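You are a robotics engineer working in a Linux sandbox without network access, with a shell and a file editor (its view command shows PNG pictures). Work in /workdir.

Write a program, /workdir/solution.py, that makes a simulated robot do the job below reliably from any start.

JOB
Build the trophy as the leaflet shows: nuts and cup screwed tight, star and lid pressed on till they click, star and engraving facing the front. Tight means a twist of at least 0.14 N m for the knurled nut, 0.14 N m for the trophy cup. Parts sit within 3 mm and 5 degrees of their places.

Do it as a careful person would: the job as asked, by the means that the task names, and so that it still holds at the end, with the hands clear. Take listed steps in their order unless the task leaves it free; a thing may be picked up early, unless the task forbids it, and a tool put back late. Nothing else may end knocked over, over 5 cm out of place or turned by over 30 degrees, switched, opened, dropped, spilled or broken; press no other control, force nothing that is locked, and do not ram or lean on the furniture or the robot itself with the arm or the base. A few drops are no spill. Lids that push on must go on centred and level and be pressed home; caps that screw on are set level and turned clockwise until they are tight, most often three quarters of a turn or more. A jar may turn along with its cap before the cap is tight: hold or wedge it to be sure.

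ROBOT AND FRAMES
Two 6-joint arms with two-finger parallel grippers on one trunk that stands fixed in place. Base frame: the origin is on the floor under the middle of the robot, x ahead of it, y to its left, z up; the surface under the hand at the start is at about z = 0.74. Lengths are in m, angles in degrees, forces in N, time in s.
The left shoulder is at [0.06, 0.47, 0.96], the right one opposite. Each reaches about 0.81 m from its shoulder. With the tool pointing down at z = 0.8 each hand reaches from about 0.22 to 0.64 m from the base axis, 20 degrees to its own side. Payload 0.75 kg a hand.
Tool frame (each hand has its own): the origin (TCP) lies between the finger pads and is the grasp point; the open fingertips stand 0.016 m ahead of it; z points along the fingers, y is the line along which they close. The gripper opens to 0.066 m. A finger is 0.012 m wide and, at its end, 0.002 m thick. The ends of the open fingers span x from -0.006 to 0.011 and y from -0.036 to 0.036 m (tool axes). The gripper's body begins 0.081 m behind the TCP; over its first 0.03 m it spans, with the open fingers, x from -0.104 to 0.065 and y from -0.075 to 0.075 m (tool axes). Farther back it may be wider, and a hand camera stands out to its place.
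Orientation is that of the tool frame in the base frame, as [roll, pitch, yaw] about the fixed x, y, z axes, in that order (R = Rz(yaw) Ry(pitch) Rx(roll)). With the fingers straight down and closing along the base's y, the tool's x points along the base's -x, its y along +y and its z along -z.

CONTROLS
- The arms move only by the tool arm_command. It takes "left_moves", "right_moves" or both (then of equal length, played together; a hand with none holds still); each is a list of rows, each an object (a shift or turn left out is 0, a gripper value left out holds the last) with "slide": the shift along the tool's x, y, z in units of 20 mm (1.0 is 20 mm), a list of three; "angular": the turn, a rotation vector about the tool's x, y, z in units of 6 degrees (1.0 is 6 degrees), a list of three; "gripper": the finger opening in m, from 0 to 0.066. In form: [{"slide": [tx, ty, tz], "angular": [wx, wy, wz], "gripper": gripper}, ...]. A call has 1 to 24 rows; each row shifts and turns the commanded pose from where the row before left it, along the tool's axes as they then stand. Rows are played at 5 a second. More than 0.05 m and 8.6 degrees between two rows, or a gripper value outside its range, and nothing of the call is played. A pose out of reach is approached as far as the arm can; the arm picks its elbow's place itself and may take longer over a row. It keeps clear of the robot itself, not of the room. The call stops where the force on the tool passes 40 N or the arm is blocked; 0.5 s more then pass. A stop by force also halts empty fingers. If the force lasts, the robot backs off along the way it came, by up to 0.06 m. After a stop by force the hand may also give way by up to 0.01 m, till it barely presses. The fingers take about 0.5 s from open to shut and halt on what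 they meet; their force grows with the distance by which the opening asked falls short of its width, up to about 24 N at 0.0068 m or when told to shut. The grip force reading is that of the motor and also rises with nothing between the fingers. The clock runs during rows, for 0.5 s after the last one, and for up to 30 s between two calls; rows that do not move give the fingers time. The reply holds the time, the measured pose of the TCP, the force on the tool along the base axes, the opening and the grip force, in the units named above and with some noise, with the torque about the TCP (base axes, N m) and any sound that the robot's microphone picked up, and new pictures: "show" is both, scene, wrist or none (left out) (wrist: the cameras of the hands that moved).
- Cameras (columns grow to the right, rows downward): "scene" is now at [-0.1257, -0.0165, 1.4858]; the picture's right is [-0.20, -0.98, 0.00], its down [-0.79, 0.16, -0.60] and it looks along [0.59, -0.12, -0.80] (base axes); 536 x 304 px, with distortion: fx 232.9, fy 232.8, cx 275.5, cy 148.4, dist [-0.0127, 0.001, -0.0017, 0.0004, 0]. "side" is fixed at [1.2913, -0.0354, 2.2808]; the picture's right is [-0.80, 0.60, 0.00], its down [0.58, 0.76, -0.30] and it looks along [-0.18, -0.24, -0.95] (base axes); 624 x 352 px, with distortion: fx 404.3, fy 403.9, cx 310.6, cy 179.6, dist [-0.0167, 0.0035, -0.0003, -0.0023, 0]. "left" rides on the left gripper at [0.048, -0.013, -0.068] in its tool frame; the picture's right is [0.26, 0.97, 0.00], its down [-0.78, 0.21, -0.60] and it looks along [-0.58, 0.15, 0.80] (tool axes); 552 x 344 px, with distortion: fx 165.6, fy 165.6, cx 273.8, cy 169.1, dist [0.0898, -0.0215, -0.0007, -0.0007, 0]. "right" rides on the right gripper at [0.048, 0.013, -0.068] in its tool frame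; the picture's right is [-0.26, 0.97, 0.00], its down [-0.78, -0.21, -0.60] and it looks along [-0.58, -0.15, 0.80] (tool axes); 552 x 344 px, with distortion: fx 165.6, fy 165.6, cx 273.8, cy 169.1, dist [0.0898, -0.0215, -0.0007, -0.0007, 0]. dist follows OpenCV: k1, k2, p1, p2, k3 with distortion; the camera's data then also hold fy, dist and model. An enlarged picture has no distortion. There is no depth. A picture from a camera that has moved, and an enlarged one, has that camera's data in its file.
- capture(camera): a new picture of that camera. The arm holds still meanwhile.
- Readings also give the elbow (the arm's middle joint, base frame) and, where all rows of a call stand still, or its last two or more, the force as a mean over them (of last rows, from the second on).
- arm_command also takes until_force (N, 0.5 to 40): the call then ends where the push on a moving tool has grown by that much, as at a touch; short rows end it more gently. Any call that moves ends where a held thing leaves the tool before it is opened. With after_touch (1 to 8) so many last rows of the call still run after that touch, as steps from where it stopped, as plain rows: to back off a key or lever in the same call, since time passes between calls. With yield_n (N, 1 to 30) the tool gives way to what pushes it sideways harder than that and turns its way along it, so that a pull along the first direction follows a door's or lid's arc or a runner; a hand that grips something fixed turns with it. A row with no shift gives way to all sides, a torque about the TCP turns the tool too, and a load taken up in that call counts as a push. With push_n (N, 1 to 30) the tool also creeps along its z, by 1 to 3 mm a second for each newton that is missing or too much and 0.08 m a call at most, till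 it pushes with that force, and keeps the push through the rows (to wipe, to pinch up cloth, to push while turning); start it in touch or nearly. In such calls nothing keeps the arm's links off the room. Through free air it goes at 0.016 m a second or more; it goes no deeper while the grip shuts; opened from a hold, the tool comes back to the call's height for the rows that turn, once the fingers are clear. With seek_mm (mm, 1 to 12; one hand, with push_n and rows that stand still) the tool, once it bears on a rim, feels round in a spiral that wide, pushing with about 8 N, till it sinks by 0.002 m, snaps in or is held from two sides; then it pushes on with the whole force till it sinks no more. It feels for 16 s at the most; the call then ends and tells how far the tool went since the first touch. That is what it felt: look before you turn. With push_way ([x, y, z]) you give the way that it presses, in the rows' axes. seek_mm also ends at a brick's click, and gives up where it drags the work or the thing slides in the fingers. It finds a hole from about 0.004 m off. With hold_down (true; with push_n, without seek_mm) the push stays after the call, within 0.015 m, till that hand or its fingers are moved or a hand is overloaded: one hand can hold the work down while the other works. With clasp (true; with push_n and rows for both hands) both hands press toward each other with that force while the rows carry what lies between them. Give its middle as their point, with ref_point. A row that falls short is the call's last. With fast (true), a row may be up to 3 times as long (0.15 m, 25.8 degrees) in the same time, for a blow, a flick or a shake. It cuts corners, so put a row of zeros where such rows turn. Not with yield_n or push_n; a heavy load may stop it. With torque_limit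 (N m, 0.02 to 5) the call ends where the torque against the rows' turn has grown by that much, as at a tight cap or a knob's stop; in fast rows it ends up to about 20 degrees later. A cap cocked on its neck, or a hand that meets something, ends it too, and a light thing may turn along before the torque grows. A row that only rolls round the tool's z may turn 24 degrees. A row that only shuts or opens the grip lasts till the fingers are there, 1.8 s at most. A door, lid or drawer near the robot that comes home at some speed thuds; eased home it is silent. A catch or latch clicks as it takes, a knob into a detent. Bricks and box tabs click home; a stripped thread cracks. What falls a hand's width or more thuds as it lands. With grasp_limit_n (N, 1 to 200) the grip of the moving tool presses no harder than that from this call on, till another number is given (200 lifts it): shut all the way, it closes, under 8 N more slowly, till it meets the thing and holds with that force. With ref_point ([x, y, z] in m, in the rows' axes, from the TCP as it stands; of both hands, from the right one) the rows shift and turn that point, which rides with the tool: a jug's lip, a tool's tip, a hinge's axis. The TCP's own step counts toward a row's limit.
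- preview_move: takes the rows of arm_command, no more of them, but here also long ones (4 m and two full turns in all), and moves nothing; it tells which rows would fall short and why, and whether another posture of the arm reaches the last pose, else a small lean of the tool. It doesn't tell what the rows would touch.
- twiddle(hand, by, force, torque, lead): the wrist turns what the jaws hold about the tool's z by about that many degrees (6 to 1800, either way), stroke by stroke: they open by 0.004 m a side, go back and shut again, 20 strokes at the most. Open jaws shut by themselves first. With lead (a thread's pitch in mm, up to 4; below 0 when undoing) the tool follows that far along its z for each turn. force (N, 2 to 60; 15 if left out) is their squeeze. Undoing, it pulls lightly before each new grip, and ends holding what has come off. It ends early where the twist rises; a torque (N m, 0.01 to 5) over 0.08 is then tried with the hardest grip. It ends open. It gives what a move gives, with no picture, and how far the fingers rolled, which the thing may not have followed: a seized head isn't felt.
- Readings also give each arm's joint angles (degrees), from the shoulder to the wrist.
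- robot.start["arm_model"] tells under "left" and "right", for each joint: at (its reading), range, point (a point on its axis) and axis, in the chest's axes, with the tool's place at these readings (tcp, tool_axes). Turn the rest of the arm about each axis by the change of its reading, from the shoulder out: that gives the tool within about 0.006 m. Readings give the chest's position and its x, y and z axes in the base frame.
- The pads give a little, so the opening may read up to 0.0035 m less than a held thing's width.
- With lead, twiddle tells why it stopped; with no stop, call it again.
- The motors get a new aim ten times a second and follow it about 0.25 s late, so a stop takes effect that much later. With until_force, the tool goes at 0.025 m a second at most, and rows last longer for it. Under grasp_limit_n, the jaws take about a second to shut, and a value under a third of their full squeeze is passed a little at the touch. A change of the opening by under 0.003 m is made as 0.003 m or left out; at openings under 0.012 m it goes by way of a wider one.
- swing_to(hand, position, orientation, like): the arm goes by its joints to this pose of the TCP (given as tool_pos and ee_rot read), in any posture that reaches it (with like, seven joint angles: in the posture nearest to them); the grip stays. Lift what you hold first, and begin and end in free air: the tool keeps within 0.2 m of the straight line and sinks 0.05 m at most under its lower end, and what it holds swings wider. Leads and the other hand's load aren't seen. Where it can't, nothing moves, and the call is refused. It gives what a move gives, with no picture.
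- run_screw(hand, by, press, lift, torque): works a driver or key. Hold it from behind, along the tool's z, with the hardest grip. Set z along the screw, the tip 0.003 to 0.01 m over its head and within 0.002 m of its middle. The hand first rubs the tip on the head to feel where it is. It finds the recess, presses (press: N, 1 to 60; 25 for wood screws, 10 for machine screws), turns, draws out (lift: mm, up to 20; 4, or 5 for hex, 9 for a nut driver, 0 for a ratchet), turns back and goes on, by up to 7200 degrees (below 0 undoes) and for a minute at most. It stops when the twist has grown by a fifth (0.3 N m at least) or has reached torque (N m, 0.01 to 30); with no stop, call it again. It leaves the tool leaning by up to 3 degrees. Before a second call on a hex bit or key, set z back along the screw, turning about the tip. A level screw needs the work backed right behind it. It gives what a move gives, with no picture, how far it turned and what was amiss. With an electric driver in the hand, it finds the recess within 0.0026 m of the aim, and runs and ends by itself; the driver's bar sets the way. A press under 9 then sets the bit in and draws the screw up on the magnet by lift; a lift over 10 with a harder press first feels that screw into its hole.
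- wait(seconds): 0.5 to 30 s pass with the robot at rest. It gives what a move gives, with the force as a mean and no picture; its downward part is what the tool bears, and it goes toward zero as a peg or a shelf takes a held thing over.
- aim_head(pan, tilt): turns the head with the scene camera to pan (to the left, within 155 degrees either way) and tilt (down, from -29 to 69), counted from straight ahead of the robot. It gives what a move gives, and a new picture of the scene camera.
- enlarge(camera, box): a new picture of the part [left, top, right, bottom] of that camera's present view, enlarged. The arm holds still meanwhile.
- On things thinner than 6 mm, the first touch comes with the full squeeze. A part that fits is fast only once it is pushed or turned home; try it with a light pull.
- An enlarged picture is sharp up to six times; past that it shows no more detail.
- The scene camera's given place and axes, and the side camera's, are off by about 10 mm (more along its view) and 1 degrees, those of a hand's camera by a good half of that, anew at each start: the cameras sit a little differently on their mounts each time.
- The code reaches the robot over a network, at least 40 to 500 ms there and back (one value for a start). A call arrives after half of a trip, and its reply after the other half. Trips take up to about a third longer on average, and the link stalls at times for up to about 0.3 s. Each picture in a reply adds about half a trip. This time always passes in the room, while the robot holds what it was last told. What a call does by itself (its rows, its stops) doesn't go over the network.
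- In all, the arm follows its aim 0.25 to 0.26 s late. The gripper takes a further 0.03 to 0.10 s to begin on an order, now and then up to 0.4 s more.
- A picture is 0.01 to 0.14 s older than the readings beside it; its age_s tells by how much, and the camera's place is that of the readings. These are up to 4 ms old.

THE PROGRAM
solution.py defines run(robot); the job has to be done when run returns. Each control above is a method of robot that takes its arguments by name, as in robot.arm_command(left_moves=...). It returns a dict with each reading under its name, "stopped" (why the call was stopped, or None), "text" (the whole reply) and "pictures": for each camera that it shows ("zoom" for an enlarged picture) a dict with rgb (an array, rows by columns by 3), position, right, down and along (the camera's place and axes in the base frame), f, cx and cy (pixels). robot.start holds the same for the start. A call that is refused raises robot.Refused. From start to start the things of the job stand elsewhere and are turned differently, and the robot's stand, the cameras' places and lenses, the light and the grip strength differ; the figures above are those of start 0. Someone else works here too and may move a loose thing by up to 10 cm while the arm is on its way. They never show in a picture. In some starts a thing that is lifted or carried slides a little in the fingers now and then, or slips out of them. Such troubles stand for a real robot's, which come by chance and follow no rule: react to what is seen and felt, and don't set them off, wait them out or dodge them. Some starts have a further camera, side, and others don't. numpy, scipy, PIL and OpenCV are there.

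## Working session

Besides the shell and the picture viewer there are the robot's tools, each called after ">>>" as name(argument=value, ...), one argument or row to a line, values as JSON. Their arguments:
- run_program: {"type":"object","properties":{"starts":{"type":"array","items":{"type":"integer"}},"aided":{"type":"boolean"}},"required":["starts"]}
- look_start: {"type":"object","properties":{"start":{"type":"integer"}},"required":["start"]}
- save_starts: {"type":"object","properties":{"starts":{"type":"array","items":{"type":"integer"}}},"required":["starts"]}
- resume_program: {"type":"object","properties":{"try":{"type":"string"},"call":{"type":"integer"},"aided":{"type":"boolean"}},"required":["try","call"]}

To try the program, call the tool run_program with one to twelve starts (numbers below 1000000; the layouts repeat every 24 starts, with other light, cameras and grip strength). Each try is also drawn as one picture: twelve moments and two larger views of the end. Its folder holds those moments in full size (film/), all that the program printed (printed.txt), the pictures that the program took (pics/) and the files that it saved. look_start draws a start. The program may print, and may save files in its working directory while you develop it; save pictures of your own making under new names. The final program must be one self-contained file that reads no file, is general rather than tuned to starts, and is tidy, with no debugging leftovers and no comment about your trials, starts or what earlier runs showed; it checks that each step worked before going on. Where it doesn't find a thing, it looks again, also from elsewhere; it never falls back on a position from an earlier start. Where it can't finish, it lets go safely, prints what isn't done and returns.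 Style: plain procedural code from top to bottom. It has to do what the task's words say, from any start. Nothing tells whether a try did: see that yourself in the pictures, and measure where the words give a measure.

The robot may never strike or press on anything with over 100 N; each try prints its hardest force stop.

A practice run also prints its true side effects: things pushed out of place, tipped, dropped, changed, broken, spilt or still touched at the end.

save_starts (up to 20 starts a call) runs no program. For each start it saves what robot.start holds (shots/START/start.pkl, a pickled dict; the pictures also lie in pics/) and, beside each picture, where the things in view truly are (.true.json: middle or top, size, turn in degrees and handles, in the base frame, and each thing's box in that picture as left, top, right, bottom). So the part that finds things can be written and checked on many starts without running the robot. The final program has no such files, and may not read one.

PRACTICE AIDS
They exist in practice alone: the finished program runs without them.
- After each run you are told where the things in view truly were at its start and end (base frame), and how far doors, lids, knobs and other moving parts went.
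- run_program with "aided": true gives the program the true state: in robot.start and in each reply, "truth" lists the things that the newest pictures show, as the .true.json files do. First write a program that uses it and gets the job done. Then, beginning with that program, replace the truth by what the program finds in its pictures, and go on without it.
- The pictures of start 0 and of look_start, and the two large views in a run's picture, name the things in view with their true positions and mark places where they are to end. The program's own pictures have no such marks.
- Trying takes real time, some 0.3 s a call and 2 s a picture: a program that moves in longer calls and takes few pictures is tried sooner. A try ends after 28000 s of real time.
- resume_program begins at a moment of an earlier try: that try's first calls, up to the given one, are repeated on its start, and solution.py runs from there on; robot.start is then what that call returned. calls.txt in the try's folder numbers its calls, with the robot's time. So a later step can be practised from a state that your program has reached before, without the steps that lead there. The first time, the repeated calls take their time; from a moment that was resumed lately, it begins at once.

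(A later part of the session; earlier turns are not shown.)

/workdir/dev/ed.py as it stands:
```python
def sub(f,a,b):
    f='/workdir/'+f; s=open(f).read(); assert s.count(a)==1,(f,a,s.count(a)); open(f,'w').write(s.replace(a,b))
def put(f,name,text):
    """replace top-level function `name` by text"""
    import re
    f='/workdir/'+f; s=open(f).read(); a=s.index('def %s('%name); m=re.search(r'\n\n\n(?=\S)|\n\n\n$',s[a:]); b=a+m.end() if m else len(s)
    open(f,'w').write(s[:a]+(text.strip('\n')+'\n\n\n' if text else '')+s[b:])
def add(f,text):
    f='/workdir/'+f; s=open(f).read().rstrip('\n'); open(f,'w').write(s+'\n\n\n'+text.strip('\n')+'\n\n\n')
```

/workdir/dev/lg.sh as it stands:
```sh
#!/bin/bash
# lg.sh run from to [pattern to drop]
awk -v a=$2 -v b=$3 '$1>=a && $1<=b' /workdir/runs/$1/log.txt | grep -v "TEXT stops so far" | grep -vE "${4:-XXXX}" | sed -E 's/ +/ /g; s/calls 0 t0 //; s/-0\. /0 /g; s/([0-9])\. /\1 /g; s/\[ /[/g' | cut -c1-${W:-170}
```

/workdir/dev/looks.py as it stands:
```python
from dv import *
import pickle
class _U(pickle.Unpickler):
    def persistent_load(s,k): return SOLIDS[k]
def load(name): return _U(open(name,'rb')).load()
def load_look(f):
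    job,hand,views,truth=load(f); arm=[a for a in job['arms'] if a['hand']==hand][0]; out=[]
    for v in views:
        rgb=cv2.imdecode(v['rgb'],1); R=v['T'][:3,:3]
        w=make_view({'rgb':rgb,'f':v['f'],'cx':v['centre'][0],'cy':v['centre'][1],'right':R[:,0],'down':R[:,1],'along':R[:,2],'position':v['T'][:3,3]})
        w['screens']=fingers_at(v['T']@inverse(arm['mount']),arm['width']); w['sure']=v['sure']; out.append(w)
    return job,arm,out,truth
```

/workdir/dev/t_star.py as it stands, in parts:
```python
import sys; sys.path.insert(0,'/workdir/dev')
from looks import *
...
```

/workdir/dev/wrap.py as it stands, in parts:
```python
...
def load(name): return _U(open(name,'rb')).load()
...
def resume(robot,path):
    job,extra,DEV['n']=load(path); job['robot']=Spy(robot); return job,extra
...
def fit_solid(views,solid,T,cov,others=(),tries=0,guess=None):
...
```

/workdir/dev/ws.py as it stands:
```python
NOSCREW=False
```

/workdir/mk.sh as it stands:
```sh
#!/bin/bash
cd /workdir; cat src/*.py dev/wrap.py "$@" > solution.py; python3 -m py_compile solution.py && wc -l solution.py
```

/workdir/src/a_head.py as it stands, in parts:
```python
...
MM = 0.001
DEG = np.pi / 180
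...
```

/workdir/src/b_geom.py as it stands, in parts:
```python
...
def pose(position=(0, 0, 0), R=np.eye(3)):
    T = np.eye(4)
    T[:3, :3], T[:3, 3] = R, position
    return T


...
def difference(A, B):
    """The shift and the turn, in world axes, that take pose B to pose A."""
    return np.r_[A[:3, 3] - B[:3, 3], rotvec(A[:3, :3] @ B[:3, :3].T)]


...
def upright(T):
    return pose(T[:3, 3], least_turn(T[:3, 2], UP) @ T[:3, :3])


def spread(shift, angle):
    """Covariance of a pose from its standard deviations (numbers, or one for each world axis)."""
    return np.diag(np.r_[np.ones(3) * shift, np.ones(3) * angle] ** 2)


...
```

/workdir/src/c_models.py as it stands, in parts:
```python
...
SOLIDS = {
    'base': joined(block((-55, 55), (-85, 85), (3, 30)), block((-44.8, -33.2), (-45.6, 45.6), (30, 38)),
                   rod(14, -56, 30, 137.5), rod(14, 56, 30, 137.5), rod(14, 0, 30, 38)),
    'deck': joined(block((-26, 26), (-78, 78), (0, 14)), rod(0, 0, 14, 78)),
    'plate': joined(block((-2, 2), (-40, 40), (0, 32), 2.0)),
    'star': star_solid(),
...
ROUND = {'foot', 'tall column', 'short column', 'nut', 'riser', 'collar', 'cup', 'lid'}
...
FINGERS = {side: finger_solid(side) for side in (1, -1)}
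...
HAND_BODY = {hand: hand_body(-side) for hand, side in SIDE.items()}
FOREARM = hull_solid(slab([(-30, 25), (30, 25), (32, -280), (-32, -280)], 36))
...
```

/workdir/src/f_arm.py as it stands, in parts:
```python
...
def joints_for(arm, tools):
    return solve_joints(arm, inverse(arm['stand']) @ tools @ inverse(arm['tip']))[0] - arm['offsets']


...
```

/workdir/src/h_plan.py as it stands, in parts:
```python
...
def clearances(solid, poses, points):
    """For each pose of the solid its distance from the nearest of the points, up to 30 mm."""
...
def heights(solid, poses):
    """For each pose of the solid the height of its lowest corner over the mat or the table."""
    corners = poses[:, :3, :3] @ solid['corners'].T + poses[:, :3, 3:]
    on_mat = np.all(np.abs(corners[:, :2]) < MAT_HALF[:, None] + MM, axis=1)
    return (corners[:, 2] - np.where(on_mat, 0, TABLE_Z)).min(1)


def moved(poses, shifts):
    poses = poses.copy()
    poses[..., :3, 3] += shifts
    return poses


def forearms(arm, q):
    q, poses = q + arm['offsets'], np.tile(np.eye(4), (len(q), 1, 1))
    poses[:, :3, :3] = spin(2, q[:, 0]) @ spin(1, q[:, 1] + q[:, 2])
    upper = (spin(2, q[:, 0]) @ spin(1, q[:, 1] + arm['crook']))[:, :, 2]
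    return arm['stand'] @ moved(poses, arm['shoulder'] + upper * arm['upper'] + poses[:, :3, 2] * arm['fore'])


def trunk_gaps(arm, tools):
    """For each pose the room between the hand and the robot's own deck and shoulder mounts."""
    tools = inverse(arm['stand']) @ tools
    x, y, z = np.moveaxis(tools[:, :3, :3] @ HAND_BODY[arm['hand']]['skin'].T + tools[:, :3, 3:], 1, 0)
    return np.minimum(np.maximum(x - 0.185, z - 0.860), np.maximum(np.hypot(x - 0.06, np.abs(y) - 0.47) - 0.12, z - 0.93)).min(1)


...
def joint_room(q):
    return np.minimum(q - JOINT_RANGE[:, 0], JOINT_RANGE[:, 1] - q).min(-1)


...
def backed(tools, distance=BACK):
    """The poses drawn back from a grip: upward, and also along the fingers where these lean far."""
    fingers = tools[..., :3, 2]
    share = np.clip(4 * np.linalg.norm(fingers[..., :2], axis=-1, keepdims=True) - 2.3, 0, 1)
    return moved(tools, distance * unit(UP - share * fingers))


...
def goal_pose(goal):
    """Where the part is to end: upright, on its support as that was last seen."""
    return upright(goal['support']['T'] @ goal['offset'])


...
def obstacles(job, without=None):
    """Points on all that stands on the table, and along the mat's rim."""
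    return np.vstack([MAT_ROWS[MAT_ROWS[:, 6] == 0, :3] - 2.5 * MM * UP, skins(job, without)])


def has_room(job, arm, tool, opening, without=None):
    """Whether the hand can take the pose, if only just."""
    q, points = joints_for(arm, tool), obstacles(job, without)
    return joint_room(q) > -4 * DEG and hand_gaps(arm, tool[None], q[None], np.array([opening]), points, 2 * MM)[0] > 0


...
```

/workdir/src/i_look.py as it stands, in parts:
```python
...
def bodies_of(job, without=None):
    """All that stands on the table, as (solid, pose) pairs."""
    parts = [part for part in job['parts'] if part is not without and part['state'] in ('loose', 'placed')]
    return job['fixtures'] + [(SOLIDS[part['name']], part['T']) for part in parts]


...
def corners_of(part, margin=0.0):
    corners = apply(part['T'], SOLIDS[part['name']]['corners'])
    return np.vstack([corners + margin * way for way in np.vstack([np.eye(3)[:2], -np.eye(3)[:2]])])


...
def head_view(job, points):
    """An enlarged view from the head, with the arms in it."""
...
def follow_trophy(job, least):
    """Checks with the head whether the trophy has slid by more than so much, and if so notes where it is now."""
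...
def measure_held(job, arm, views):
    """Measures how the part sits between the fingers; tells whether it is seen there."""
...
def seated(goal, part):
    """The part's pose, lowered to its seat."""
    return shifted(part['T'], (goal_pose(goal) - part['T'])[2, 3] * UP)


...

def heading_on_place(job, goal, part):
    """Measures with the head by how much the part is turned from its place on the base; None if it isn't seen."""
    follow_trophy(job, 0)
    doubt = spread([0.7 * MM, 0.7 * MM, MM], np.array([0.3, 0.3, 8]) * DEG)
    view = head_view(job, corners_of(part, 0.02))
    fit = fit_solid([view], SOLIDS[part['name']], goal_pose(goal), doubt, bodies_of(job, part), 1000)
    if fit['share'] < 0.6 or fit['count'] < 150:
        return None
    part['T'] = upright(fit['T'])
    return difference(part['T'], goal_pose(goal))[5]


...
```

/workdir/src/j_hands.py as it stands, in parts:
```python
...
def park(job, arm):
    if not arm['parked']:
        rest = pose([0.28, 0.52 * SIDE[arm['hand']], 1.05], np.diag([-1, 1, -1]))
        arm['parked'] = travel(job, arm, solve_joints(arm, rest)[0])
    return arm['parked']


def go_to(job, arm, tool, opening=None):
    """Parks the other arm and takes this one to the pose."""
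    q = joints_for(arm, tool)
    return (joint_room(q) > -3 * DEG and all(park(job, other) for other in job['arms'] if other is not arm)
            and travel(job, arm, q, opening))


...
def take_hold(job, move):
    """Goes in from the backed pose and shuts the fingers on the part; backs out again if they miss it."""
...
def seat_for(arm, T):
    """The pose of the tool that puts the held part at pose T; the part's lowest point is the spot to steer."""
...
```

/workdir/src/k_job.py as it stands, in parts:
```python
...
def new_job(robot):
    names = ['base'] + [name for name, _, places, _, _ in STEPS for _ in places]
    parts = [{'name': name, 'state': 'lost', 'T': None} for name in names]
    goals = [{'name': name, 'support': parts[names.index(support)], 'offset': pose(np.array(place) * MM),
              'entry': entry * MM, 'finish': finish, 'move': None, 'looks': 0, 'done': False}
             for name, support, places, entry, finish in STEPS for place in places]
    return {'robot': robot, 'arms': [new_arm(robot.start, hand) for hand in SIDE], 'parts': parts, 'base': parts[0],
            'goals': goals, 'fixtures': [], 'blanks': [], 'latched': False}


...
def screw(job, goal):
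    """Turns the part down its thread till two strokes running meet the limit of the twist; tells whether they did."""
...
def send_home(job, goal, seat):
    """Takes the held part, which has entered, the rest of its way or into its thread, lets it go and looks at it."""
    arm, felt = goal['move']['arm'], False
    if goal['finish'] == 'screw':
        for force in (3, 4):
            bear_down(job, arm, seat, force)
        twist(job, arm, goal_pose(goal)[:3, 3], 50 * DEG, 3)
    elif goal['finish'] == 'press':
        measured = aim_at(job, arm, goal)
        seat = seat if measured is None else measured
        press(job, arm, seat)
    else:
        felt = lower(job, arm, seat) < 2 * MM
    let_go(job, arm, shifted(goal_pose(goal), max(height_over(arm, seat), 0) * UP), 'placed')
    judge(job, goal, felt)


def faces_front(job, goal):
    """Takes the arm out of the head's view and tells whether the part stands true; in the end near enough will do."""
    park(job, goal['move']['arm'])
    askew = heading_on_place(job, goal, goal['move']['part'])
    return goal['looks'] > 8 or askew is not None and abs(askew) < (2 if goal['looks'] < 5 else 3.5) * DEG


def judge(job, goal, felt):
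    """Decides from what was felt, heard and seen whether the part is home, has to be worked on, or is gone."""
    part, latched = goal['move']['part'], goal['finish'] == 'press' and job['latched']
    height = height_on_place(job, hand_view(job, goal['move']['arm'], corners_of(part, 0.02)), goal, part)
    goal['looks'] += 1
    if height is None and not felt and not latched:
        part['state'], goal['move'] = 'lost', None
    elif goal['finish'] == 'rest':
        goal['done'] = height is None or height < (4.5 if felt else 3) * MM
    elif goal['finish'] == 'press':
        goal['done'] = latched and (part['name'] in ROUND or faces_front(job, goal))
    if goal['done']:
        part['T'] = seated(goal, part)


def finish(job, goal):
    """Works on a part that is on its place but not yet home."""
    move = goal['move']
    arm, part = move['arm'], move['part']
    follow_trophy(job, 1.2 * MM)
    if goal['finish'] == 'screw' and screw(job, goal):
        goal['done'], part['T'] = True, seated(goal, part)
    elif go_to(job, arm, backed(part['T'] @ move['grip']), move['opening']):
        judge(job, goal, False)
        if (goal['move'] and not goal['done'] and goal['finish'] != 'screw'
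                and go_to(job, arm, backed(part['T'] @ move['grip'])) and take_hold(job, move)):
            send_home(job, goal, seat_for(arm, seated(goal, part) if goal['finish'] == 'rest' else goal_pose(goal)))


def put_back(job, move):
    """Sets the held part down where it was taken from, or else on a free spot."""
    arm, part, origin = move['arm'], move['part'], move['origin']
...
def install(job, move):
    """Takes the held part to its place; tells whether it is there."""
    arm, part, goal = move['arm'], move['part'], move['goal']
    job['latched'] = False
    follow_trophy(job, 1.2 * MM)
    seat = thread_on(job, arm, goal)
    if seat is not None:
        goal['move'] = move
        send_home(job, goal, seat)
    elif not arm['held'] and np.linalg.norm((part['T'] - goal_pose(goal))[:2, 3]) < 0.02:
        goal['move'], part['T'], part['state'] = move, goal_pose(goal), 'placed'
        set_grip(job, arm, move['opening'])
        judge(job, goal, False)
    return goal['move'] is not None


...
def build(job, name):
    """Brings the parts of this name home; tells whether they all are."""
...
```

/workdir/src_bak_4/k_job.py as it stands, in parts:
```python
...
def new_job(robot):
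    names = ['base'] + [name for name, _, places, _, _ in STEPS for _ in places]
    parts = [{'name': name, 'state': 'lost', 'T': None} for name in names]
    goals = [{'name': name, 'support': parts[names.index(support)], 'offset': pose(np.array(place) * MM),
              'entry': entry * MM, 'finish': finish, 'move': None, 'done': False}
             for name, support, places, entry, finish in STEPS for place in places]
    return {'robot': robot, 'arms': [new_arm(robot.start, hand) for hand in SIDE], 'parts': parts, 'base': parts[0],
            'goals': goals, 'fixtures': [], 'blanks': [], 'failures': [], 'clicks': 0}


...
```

```bash
cd /workdir; W=190 dev/lg.sh 037_start53 0 200 "TEXT|glide|settle|travel|fit base"
```

```text
 79 0 141 base_from_head calls 1 t1 base [-144.5 0.1] yaw -0.0 (known [-144.7 0.3] 0.0) TRUE [([0.51, 0.035, 0.821], -90.0, 0)]
 81 139 144 reg sh0.78 n208 su1 corr [-0.1 -0.4 0 0 0 0 ] sd [0.09 0.05 0.05] tries 100 t0.1
 81 139 144 fit <genexpr> star sh0.87 n255 su1 moved [0.1 0 0.3 -0.1 0.4 3.4] at [-130.8 0.3 30 ] tilt 0.4 t0.1
 81 139 144 height_on_place star 0.32 at [-0.1 0 0.3 0 0 4.2] TRUE [([0.524, 0.035, 0.813], 93.0, 0)]
 84 147 153 base_from_head calls 1 t1 base [-144.2 0.2] yaw -0.0 (known [-144.7 0.3] 0.0) TRUE []
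 85 147 154 fit heading_on_place star sh0.86 n292 su1 moved [0.2 0.4 0.2 -0.1 0 2.5] at [-130 0.5 29.9] tilt 0.1 t0.1
 85 147 154 heading_on_place calls 2 t2 2.5 TRUE [([0.524, 0.035, 0.813], 93.0, 0)] []
 85 147 154 judge calls 5 t10 star felt False done False
 89 159 163 steer calls 1 t1 at [0.4 0 1.4 0.3 -0.5 0.3] w [-11.3 23.1 6.6 -0.25 0.16 -0.25]
 91 162 167 set_grip calls 1 t2 0.0 -> 24.3
 91 162 167 take_hold calls 4 t6 -> True
 93 162 171 reg sh0.51 n276 su2 corr [0.2 0.2 -0.6 0 0 0.1] sd [0.15 0.03 0.05] tries 100 t0.1
 93 162 171 fit measure_held star sh0.90 n144 su5 moved [-0.9 -0.3 1.8 1 -1 -0.3] at [-130.3 0.5 29.8] tilt 1.2 t0.0
 93 162 171 fit measure_held star sh0.88 n152 su0 moved [-0.7 -0.3 1.8 0.8 -0.6 1.7] at [-130.4 0.4 29.8] tilt 0.7 t0.1
 93 162 171 fit measure_held star sh0.74 n144 su3 moved [-0.6 -0.2 1.6 0.1 -0.3 -0.4] at [-130.5 0.1 29.6] tilt 0.6 t0.0
 94 164 174 steer calls 1 t3 at [0.1 0.4 1.1 -0.1 0 1 ] w [10.9 -20.2 0.3 0.35 -0.26 0.51]
 94 164 174 bear_down calls 1 t3 F8 at [0.1 0.4 1.2 -0.1 0 1 ] w [10.9 -20.2 0.3 0.35 -0.26 0.51]
 95 165 177 steer calls 1 t3 at [0.2 0.6 -0.2 0.3 -0.1 0.5] w [8.2 -16.2 14.1 0.14 -0.01 0.68]
 95 165 177 bear_down calls 1 t3 F11 at [0.2 0.6 1.1 0.3 -0.1 0.5] w [8.2 -16.2 14.1 0.14 -0.01 0.68]
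 95 165 177 press calls 2 t6 -> None
 97 167 182 set_grip calls 1 t2 38.3 -> 38.4
 99 169 187 reg sh0.76 n203 su2 corr [0.6 0.1 0.4 0 0 0 ] sd [0.08 0.05 0.05] tries 100 t0.0
 99 169 187 fit <genexpr> star sh0.85 n257 su1 moved [0 0 -0.7 -0.3 0.5 0.9] at [-130.4 0 30 ] tilt 0.6 t0.1
 99 169 187 height_on_place star 0.32 at [-0.2 -0.2 0.3 0 0 0.9] TRUE [([0.524, 0.035, 0.813], 93.0, 0)]
 102 178 195 base_from_head calls 1 t1 base [-144.2 0.2] yaw -0.1 (known [-144.2 0.2] -0.0) TRUE []
 103 178 196 fit heading_on_place star sh0.86 n293 su1 moved [0.2 0.4 0.3 -0.1 0 2.5] at [-130 0.6 30 ] tilt 0.1 t0.1
 103 178 196 heading_on_place calls 2 t2 2.5 TRUE [([0.524, 0.035, 0.813], 93.0, 0)] []
 103 178 196 judge calls 5 t10 star felt False done False
 103 178 196 finish calls 25 t56 
 104 178 197 base_from_head calls 1 t1 base [-144.1 0.2] yaw -0.0 (known [-144.2 0.2] -0.1) TRUE []
 107 188 206 reg sh0.75 n211 su0 corr [0 -0.1 -0.1 0 0 0 ] sd [0.09 0.05 0.06] tries 100 t0.1
 107 188 207 fit <genexpr> star sh0.86 n256 su0 moved [0 -0.4 0 -0.1 0.4 1.7] at [-130.2 0.2 30 ] tilt 0.4 t0.0
 107 188 207 height_on_place star 0.26 at [0 0 0.3 0 0 4.2] TRUE [([0.524, 0.035, 0.813], 93.0, 0)]
 110 198 218 base_from_head calls 1 t1 base [-144.2 0.2] yaw -0.0 (known [-144.2 0.2] -0.1) TRUE []
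 111 198 219 fit heading_on_place star sh0.86 n293 su1 moved [0.2 0.4 0.2 0 0 2.5] at [-130 0.5 29.9] tilt 0.1 t0.1
 111 198 219 heading_on_place calls 2 t2 2.5 TRUE [([0.524, 0.035, 0.813], 93.0, 0)] []
 111 198 219 judge calls 5 t13 star felt False done True
 111 198 219 finish calls 8 t23 
 111 198 219 build calls 33 t79 -> True
 111 198 219 end
```

```bash
cd /workdir; W=190 dev/lg.sh 031_start1 96 107 "TEXT|fit base"; grep -n "pop" runs/*/log.txt | head; ./py - <<'EOF'
import pickle
L=pickle.load(open('/workdir/runs/031_start1/calls.pkl','rb'))
for n,name,kw,r in L:
    if n in(102,103): print(n,name,kw,[l for l in r['text'].split('\n') if 'heard' in l or 'sound' in l])
EOF
```

```text
 96 205 327 steer calls 1 t1 at [1.3 0.1 1.2 -0.3 -0.2 -0.3] w [-3 -1 6.2 0.05 0.38 0.13]
 97 206 329 steer calls 1 t2 at [1 0.9 2.1 0 -0.1 0.3] w [-0.4 1.6 3.6 0.03 -0.29 -0.27]
 98 207 332 steer calls 1 t3 at [1 0.5 2.5 0 -0.1 0.2] w [-3.4 -3.3 5.8 -0.06 0.22 0.2 ]
 98 207 332 enter calls 6 t11 True at [1 0.5 5 0 -0.1 0.2]
 98 207 332 thread_on calls 10 t30 -> True
 99 208 335 steer calls 1 t3 at [0.7 0.2 -0.9 -0.3 -0.4 0.2] w [5.9 2.7 10 0.14 0.25 0.2 ]
 99 208 335 bear_down calls 1 t3 F8 at [0.7 0.2 4.1 -0.3 -0.4 0.2] w [5.9 2.7 10 0.14 0.25 0.2 ]
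 100 209 337 steer calls 1 t2 at [0.6 0.1 -1.8 -0.4 -0.4 0.2] w [12.2 8.7 15.6 0.14 0.27 0.2 ]
 100 209 337 bear_down calls 1 t2 F16 at [0.6 0.1 2.3 -0.4 -0.4 0.2] w [12.2 8.7 15.6 0.14 0.27 0.2 ]
 101 210 339 steer calls 1 t2 at [0.7 0 -0.4 -0.4 -0.5 0.3] w [10.2 6 19.9 0.11 -0.21 0.22]
 101 210 339 bear_down calls 1 t2 F21 at [0.7 0 2 -0.4 -0.5 0.3] w [10.2 6 19.9 0.11 -0.21 0.22]
 102 211 342 SOUND heard snap
 102 211 342 steer calls 1 t3 at [0.6 0 0 -0.2 -0.7 0.4] w [18.5 12.3 24 0.22 0.34 0.41]
 102 211 342 bear_down calls 1 t3 F26 at [0.6 0 1.9 -0.2 -0.7 0.4] w [18.5 12.3 24 0.22 0.34 0.41]
 102 211 342 press calls 4 t10 -> True
 103 212 345 SOUND heard pop
 104 213 347 set_grip calls 1 t2 38.3 -> 38.4
 105 216 349 glide calls 1 t3 left [2.2 -2.6 -0.4 0.1 -0.1 -0.2]
 106 216 350 reg sh0.86 n180 su4 corr [0.1 0 0.8 0 0.2 0 ] sd [0.06 0.06 0.15] tries 100 t0.1
 106 216 350 fit <genexpr> star sh0.73 n249 su1 moved [-0.4 -0.6 0.6 0 -0.2 0.7] at [-131 -0.3 32.2] tilt 0.2 t0.1
 106 216 350 height_on_place star 2.49 at [-0.3 -0.6 2.5 0 0 0.7] TRUE [([0.524, -0.115, 0.814], 95.0, 0)]
 106 216 350 judge calls 1 t1 star felt True done True
 106 216 350 carry_out calls 29 t71 -> True
 106 216 350 build calls 53 t185 -> True
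 106 216 350 ==== STEP foot
 106 216 360 plan_move calls 0 t10 == foot right 3.3 h7 az121 ln32 q[40,40,97,44,46,-111] -> az90 ln32 q[23,44,80,38,50,-89] 
runs/031_start1/log.txt:156: 103   212   345 TEXT heard: pop
runs/031_start1/log.txt:157: 103   212   345 SOUND heard pop
102 arm_command {'right_moves': [{'slide': [-0.5960397706581966, 0.11371845333877084, 0.11617539965740956], 'angular': [-0.033016108462045834, -0.21238771562070283, -0.01702887936797178]}, {'slide': [0.0, 0.0, 0.0], 'angular': [0.0, 0.0, 0.0]}]} ['heard: snap']
103 arm_command {'right_moves': [{'slide': [1.6308504148013492, -0.3099440909984902, -0.3508958685154523], 'angular': [0.1712431149372233, 0.6399421208694116, 0.0823955066392526]}, {'slide': [1.6513100150212678, -0.2927416272700323, -0.33126251926156175], 'angular': [0.16382413939804655, 0.6442347758843799, 0.08358383458904249]}]} ['heard: pop']
```

```bash
cd /workdir; cat > /tmp/e.py <<'EOF'
import sys; sys.path.insert(0,'/workdir/dev')
from ed import *
put('src/i_look.py','heading_on_place','''
def heading_on_place(job, goal, part):
    """Measures with the head by how much the part is turned from its place; None if it isn't seen."""
    view, doubt = head_view(job, corners_of(part, 0.02)), spread(0.8 * MM, np.array([1.2, 1.2, 8]) * DEG)
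    fit = fit_solid([view], SOLIDS[part['name']], part['T'], doubt, bodies_of(job, part), 1000)
    if fit['share'] < 0.6 or fit['count'] < 120:
        return None
    part['T'] = pose(part['T'][:3, 3], upright(fit['T'])[:3, :3])
    return difference(part['T'], goal_pose(goal))[5]
''')
put('src/k_job.py','faces_front','')
sub('src/k_job.py','''        goal['done'] = latched and (part['name'] in ROUND or faces_front(job, goal))
''','''        goal['done'] = latched
''')
sub('src/k_job.py','''    goal['looks'] += 1
''','')
sub('src/k_job.py',"""'move': None, 'looks': 0, 'done': False}""","""'move': None, 'play': DEG, 'true': name in ROUND, 'done': False}""")
sub('src/k_job.py','''    elif goal['finish'] == 'press':
        measured''','''    elif goal['finish'] == 'press' and goal['true']:
        measured''')
sub('src/k_job.py','''def finish(job, goal):''','''def check_heading(job, goal):
    """A part that has clicked home can't be turned, so it has to be seen to face the front before it is pressed."""
    park(job, goal['move']['arm'])
    askew = heading_on_place(job, goal, goal['move']['part'])
    goal['play'] += 0.7 * DEG
    goal['true'] = abs(askew) < goal['play'] if askew is not None else goal['play'] > 2 * DEG


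def finish(job, goal):''')
put('src/k_job.py','finish','''
def finish(job, goal):
    """Works on a part that is on its place but not yet home."""
    move = goal['move']
    arm, part = move['arm'], move['part']
    follow_trophy(job, 1.2 * MM)
    if goal['finish'] == 'screw' and screw(job, goal):
        goal['done'], part['T'] = True, seated(goal, part)
    elif go_to(job, arm, backed(part['T'] @ move['grip']), move['opening']):
        judge(job, goal, False)
    if goal['move'] and not goal['done'] and goal['finish'] != 'screw':
        if part['name'] == 'star':
            check_heading(job, goal)
        if go_to(job, arm, backed(part['T'] @ move['grip']), move['opening']) and take_hold(job, move):
            send_home(job, goal, seat_for(arm, seated(goal, part) if goal['finish'] == 'rest' else goal_pose(goal)))
''')
EOF
./py /tmp/e.py; grep -n "def spread" -A6 src/b_geom.py; grep -n "def upright" -A4 src/b_geom.py
cat > dev/x_star.py <<'EOF'
@guarded
def run(robot):
    job,_=resume(robot,'/workdir/runs/036_start53/state_0041_before_star.pkl')
    for g in job['goals']: g.update(play=DEG,true=g['name'] in ROUND)
    build(job,'star')
EOF
./mk.sh dev/ws.py dev/x_star.py
```

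```text
73:def spread(shift, angle):
74-    """Covariance of a pose from its standard deviations (numbers, or one for each world axis)."""
75-    return np.diag(np.r_[np.ones(3) * shift, np.ones(3) * angle] ** 2)
76-
77-
78-def on_the_level(shift, angle):
79-    """Covariance of a pose that can only slide and turn on a level surface."""
69:def upright(T):
70-    return pose(T[:3, 3], least_turn(T[:3, 2], UP) @ T[:3, :3])
71-
72-
73-def spread(shift, angle):
2422 solution.py
```

```bash
cd /workdir; cat > /tmp/e.py <<'EOF'
import sys; sys.path.insert(0,'/workdir/dev')
from ed import *
sub('src/k_job.py',"""'move': None, 'play': DEG, 'true': name in ROUND, 'done': False}""","""'move': None, 'done': False}""")
sub('src/k_job.py',"""goal['finish'] == 'press' and goal['true']:""","""goal['finish'] == 'press' and goal['aligned']:""")
sub('src/k_job.py',"""    goal['true'] = abs""","""    goal['aligned'] = abs""")
sub('src/k_job.py',"""    job['latched'] = False
    follow_trophy""","""    job['latched'], goal['aligned'], goal['play'] = False, part['name'] in ROUND, DEG
    follow_trophy""")
EOF
./py /tmp/e.py; cat > dev/x_star.py <<'EOF'
@guarded
def run(robot):
    job,_=resume(robot,'/workdir/runs/036_start53/state_0041_before_star.pkl')
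    build(job,'star')
EOF
./mk.sh dev/ws.py dev/x_star.py
```

```text
2421 solution.py
```

>>> resume_program(
  try="036_start53",
  call=41,
  aided=true,
)

```text
start 53: the program ran to its end; ended at 257 s after 104 calls; force stops 0; side effects: none; picture: runs/038_start53/film.png
truly, at the start (base frame, m): wide column foot middle [0.317, -0.042, 0.746], turned -88.0 degrees; tall column middle [0.657, -0.096, 0.787], turned 42.0 degrees; wide column foot middle [0.516, -0.129, 0.758], turned -21.0 degrees; tall column middle [0.644, -0.362, 0.787], turned -109.0 degrees; upper deck middle [0.64, 0.325, 0.799], turned -90.0 degrees; small riser middle [0.499, -0.286, 0.759], turned 38.0 degrees; short column middle [0.434, -0.134, 0.768], turned -85.0 degrees; flat collar middle [0.332, -0.166, 0.744], turned -133.0 degrees; engraved plate middle [0.545, 0.335, 0.768], turned -90.0 degrees; knurled nut middle [0.453, 0.243, 0.758], turned -143.0 degrees; knurled nut middle [0.45, -0.215, 0.758], turned -90.0 degrees; star ornament middle [0.565, 0.236, 0.761], turned -147.0 degrees; trophy cup middle [0.645, -0.165, 0.785], turned -90.0 degrees; trophy lid middle [0.645, -0.275, 0.771], turned -90.0 degrees; trophy base middle [0.51, 0.035, 0.821], turned -90.0 degrees
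truly, at the end (base frame, m): wide column foot middle [0.317, -0.042, 0.746], turned -88.0 degrees; tall column middle [0.657, -0.096, 0.787], turned 42.0 degrees; wide column foot middle [0.516, -0.129, 0.758], turned -21.0 degrees; tall column middle [0.644, -0.362, 0.787], turned -110.0 degrees; upper deck middle [0.64, 0.325, 0.799], turned -90.0 degrees; small riser middle [0.499, -0.286, 0.759], turned 37.0 degrees; short column middle [0.434, -0.134, 0.768], turned -85.0 degrees; flat collar middle [0.332, -0.166, 0.744], turned -133.0 degrees; engraved plate middle [0.545, 0.335, 0.768], turned -90.0 degrees; knurled nut middle [0.453, 0.243, 0.758], turned -143.0 degrees; knurled nut middle [0.45, -0.215, 0.758], turned -90.0 degrees; star ornament middle [0.524, 0.035, 0.813], turned 89.0 degrees; trophy cup middle [0.645, -0.165, 0.785], turned -90.0 degrees; trophy lid middle [0.645, -0.275, 0.771], turned -90.0 degrees; trophy base middle [0.51, 0.035, 0.821], turned -90.0 degrees; red job board middle [0.655, 0.035, 0.75], turned -90.0 degrees
```

```bash
cd /workdir; W=170 dev/lg.sh 038_start53 50 200 "TEXT|glide|settle|travel|fit base|steer|   reg|has_room|base_from"
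```

```text
 51 85 107 set_grip calls 1 t3 0.0 -> 24.3
 51 85 107 take_hold calls 6 t20 -> True
 52 87 110 pick calls 11 t39 -> True
 57 99 135 fit measure_held star sh0.93 n231 su8 moved [-0.5 0.8 0.5 -1.8 0.5 -1.4] at [-133.8 -0.8 48.8] tilt 1.4 t0.0
 57 99 135 fit measure_held star sh0.93 n231 su1 moved [-0.5 0.8 0.5 -1.9 0.7 -1.6] at [-133.9 -0.9 48.8] tilt 1.6 t0.1
 57 99 135 fit measure_held star sh0.59 n226 su0 moved [-0.1 0 0.4 0 0 0.3] at [-133.1 -0.7 48.7] tilt 0.5 t0.0
 57 99 135 thread_on calls 4 t24 -> False
 57 99 137 set_down -> False
 57 99 137 set_down -> False
 57 99 137 set_down -> False
 57 99 137 set_down -> False
 57 99 137 set_down -> False
 57 99 137 set_down -> False
 60 113 161 fit measure_held star sh0.93 n295 su3 moved [-0.4 0.1 0.7 0.5 -1.3 0.5] at [-237.3 346.6 44.1] tilt 100.5 t0.0
 60 113 161 fit measure_held star sh0.93 n295 su0 moved [-0.4 0.1 0.8 0.5 -1.4 0.5] at [-237.4 346.6 44.2] tilt 100.5 t0.1
 60 113 161 fit measure_held star sh0.91 n231 su0 moved [0 -0.1 0.1 -0.1 -0.7 -0.1] at [-236.6 346.5 43.2] tilt 100.0 t0.0
 65 120 172 bear_down calls 1 t1 F2 at [-1.6 1.5 -0.6 0 0.3 0 ] w [0.9 1.6 3.1 -0.33 -0.04 -0.21]
 65 120 172 lower calls 5 t10 at [-1.6 1.5 -0.6 0 0.3 0 ]
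 67 122 175 set_grip calls 1 t2 38.3 -> 37.8
 69 124 180 fit locate star sh0.95 n231 su1 moved [-1.6 2.6 -0.7 0 0.1 0.3] at [-236.7 347.6 13.8] tilt 100.0 t0.1
 69 124 180 fit locate star sh0.94 n231 su0 moved [0 0 0 0 0 0.] at [-236.8 347.6 13.9] tilt 100.0 t0.0
 69 124 180 set_down calls 12 t43 -> True
 69 124 180 put_back calls 12 t45 
 77 129 199 survey calls 8 t19 
 77 129 199 carry_out calls 36 t128 -> False
 77 129 200 plan_move calls 0 t1 == star left 4.9 h10 az110 ln47 q[-31,48,86,30,87,-131] -> az-17 ln56 UP q[-52,49,85,99,27,58] 
 79 144 213 fit locate star sh0.93 n259 su0 moved [-0.4 0.7 0.6 -0.2 -0.3 -0.5] at [-236.9 348.3 14.5] tilt 99.8 t0.1
 79 144 213 fit locate star sh0.91 n259 su0 moved [-0.2 0.7 0.1 0 0 -0.1] at [-237.1 349 14 ] tilt 100.0 t0.0
 79 144 213 approach calls 2 t13 -> True
 85 152 233 set_grip calls 1 t5 0.0 -> 24.6
 85 152 233 take_hold calls 6 t20 -> True
 86 155 238 pick calls 9 t37 -> True
 92 170 271 fit measure_held star sh0.85 n220 su15 moved [-2.6 0.3 0.1 1.2 0.9 -8.4] at [-133.2 0.3 50.1] tilt 1.6 t0.0
 92 170 271 fit measure_held star sh0.86 n220 su2 moved [-2.6 0.4 0 1 0.8 -7.7] at [-133.2 0.3 50 ] tilt 1.4 t0.1
 92 170 271 fit measure_held star sh0.84 n219 su4 moved [-2.4 0.4 -0.2 1 0.9 -6.8] at [-133.1 0.2 49.8] tilt 1.5 t0.0
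 95 173 278 fit measure_held star sh0.89 n220 su0 moved [-0.2 0.1 0.2 0 -0.1 -0.6] at [-131.6 2.7 49.5] tilt 0.3 t0.0
 95 173 278 fit measure_held star sh0.89 n220 su0 moved [-0.2 0.1 0.3 0 -0.1 -0.6] at [-131.6 2.7 49.5] tilt 0.3 t0.1
 95 173 278 fit measure_held star sh0.88 n220 su0 moved [-0.1 0 0.1 0 0 -0.6] at [-131.5 2.7 49.3] tilt 0.4 t0.0
 99 178 289 enter calls 4 t11 True at [-0.5 -0.6 4.1 -0.1 -0.2 -0.5]
 99 178 289 thread_on calls 12 t50 -> True
 101 180 297 bear_down calls 1 t4 F2 at [-0.7 -0.4 1.4 -0.3 -0.4 -0.7] w [6.7 -7.9 4.5 -0.2 0.3 -0.31]
 101 180 297 lower calls 2 t8 at [-0.7 -0.4 1.4 -0.3 -0.4 -0.7]
 103 182 304 set_grip calls 1 t3 38.6 -> 38.7
 105 184 309 fit <genexpr> star sh0.91 n256 su1 moved [0.1 0 0.7 0 0.4 -2.6] at [-130.8 0.3 31.8] tilt 0.4 t0.1
 105 184 309 height_on_place star 2.11 at [-0.1 0 2.1 0 0 -2.6] TRUE [([0.524, 0.035, 0.814], 87.0, 0)]
 105 184 309 judge calls 1 t1 star felt True done False
 105 184 309 carry_out calls 28 t108 -> True
 108 187 313 fit <genexpr> star sh0.89 n247 su0 moved [0.1 0.3 0.7 0 0.4 -0.2] at [-130.9 0.5 32.5] tilt 0.4 t0.1
 108 187 313 height_on_place star 2.78 at [-0.2 0.2 2.8 0 0 -2.9] TRUE [([0.524, 0.035, 0.814], 87.0, 0)]
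 108 187 313 judge calls 1 t1 star felt False done False
 111 197 324 fit heading_on_place star sh0.86 n291 su1 moved [-0.3 0.2 -0.5 -0.2 0 -0.7] at [-131.1 0.7 32 ] tilt 0.2 t0.1
 111 197 324 heading_on_place calls 1 t1 -3.6 TRUE [([0.524, 0.035, 0.814], 87.0, 0)] []
 117 213 343 set_grip calls 1 t3 0.0 -> 24.3
 117 213 343 take_hold calls 4 t9 -> True
 120 216 354 bear_down calls 1 t4 F2 at [-0.7 0.2 3.4 -0.5 -0.9 -0.8] w [5.9 -3.2 2.5 -0.07 0.14 -0.43]
 120 216 354 lower calls 3 t11 at [-0.7 0.2 3.4 -0.5 -0.9 -0.8]
 122 218 358 set_grip calls 1 t2 38.3 -> 38.4
 124 220 362 fit <genexpr> star sh0.88 n247 su1 moved [-0.3 0.5 -0.1 -0.1 0.4 0.2] at [-131.2 0.7 33 ] tilt 0.4 t0.1
 124 220 362 fit <genexpr> star sh0.89 n247 su2 moved [-0.2 0.4 3.1 -0.1 0.4 0.2] at [-131.2 0.7 32.8] tilt 0.5 t0.1
 124 220 362 height_on_place star 3.13 at [-0.5 0.3 3.1 0 0 0.2] TRUE [([0.524, 0.035, 0.814], 90.0, 0)]
 124 220 362 judge calls 1 t1 star felt False done False
 124 220 362 finish calls 19 t54 
 127 222 367 fit <genexpr> star sh0.88 n246 su1 moved [0.3 0.2 0.2 -0.2 0.5 0 ] at [-131.1 0.8 33 ] tilt 0.6 t0.1
 127 222 367 fit <genexpr> star sh0.88 n246 su2 moved [0.3 0.2 3.2 -0.2 0.6 0.1] at [-131.1 0.7 32.9] tilt 0.6 t0.1
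 127 222 367 height_on_place star 3.21 at [-0.4 0.4 3.2 0 0 0.2] TRUE [([0.524, 0.035, 0.814], 90.0, 0)]
 127 222 367 judge calls 1 t1 star felt False done False
 130 232 377 fit heading_on_place star sh0.84 n290 su1 moved [-0.3 -0.1 -0.6 -0.4 -0.4 -0.7] at [-131.2 0.4 32.3] tilt 0.5 t0.1
 130 232 377 heading_on_place calls 1 t1 -0.5 TRUE [([0.524, 0.035, 0.814], 90.0, 0)] []
 135 247 394 set_grip calls 1 t3 0.0 -> 24.3
 135 247 394 take_hold calls 3 t7 -> True
 137 247 397 fit measure_held star sh0.89 n214 su4 moved [0.9 0 -0.8 -0.8 1 -0.7] at [-130.6 0.6 31.8] tilt 1.0 t0.0
 137 247 397 fit measure_held star sh0.89 n215 su0 moved [1 0 -0.8 -0.7 1.2 -0.1] at [-130.6 0.6 31.7] tilt 1.2 t0.1
 137 247 397 fit measure_held star sh0.72 n214 su0 moved [0.3 0 0.2 -0.1 0.1 0.2] at [-130.7 0.9 32.7] tilt 0.1 t0.0
 138 249 402 bear_down calls 1 t5 F8 at [-0.5 -0.2 1.7 -0.4 -0.1 -1.4] w [6.6 -7.7 10.9 -0.14 0.25 -0.25]
 139 250 406 bear_down calls 1 t4 F16 at [-0.5 -0.2 1.4 -0.5 -0.1 -1.4] w [5.8 -3.2 19.4 -0.11 -0.18 -0.2 ]
 140 251 410 SOUND heard snap
 140 251 410 bear_down calls 1 t4 F21 at [-1.2 -0.3 0.2 -0.8 0 -1.3] w [12.9 -11.5 18.5 -0.08 -0.5 0.1 ]
 141 252 413 bear_down calls 1 t3 F24 at [-1.4 -0.2 -0.2 -0.7 -0.1 -1.6] w [9.6 -11.2 24.1 -0.15 -0.53 0.19]
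 141 252 413 press calls 4 t16 -> None
 143 255 422 set_grip calls 1 t4 38.3 -> 38.4
 145 257 426 fit <genexpr> star sh0.88 n250 su1 moved [-0.2 0.5 2 -0.1 0.4 -1.3] at [-131.1 0.8 31.7] tilt 0.4 t0.1
 145 257 426 height_on_place star 1.98 at [-0.4 0.5 2 0 0 -1.3] TRUE [([0.524, 0.035, 0.813], 89.0, 0)]
 145 257 426 judge calls 1 t1 star felt False done True
 145 257 426 finish calls 21 t64 
 145 257 426 build calls 104 t356 -> True
 145 257 426 end
```

```bash
cd /workdir; cat > dev/t_x.py <<'EOF'
import sys; sys.path.insert(0,'/workdir/dev')
from looks import *
for f in ('runs/036_start57/look_0077.pkl','runs/036_start57/look_0112.pkl','runs/038_start53/look_0057.pkl','runs/038_start53/look_0092.pkl'):
    job,arm,views,truth=load_look(f); goal=job['goals'][0]; part=arm['held']
    for stage in (0,1):
        if stage: measure_held(job,arm,views[1:])
        seat=seat_for(arm,goal_pose(goal)); q=joints_for(arm,seat); pts=obstacles(job); tools=seat[None]; op=np.array([arm['width']])
        body=HAND_BODY[arm['hand']]
        fingers = {side: moved(tools, side * tools[:, :3, 1] * op[:, None] / 2) for side in FINGERS}
        print(f[5:],stage,(q/DEG).round(),'room %.1f'%(joint_room(q)/DEG),'body h %.1f'%(heights(body,tools)[0]*1e3),'trunk %.0f'%(trunk_gaps(arm,tools)[0]*1e3),'fingers',[round(clearances(FINGERS[s],fingers[s],pts)[0]*1e3,1) for s in FINGERS],'body %.1f'%(clearances(body,tools,pts)[0]*1e3),'fore %.1f'%(clearances(FOREARM,forearms(arm,q[None]),pts)[0]*1e3), has_room(job,arm,seat,arm['width']))
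EOF
./py dev/t_x.py
```

```text
036_start57/look_0077.pkl 0 [-47.  53.  76.  91.  24.  66.] room 9.8 body h 7.3 trunk 195 fingers [np.float64(1.6), np.float64(1.6)] body 8.6 fore 30.0 True
036_start57/look_0077.pkl 1 [-48.  54.  76.  99.  27.  57.] room 12.6 body h -1.8 trunk 193 fingers [np.float64(0.3), np.float64(1.1)] body 0.3 fore 30.0 False
036_start57/look_0112.pkl 0 [-47.  53.  76.  92.  24.  66.] room 9.9 body h 6.9 trunk 195 fingers [np.float64(2.0), np.float64(1.6)] body 8.6 fore 30.0 True
036_start57/look_0112.pkl 1 [-48.  54.  76.  99.  27.  58.] room 13.0 body h 1.7 trunk 192 fingers [np.float64(4.1), np.float64(4.6)] body 3.2 fore 30.0 False
038_start53/look_0057.pkl 0 [ -61.   68.   47.   72.   69. -112.] room -1.3 body h 23.5 trunk 133 fingers [np.float64(3.3), np.float64(3.5)] body 7.8 fore 30.0 True
038_start53/look_0057.pkl 1 [ -61.   71.   42.   72.   72. -109.] room -4.1 body h 20.2 trunk 134 fingers [np.float64(3.3), np.float64(2.5)] body 6.3 fore 30.0 False
038_start53/look_0092.pkl 0 [-53.  49.  86. 101.  28.  56.] room 13.9 body h 7.1 trunk 142 fingers [np.float64(2.0), np.float64(1.6)] body 8.6 fore 30.0 True
038_start53/look_0092.pkl 1 [-54.  51.  81.  94.  34.  58.] room 16.1 body h 3.9 trunk 141 fingers [np.float64(1.6), np.float64(1.9)] body 5.3 fore 30.0 True
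```

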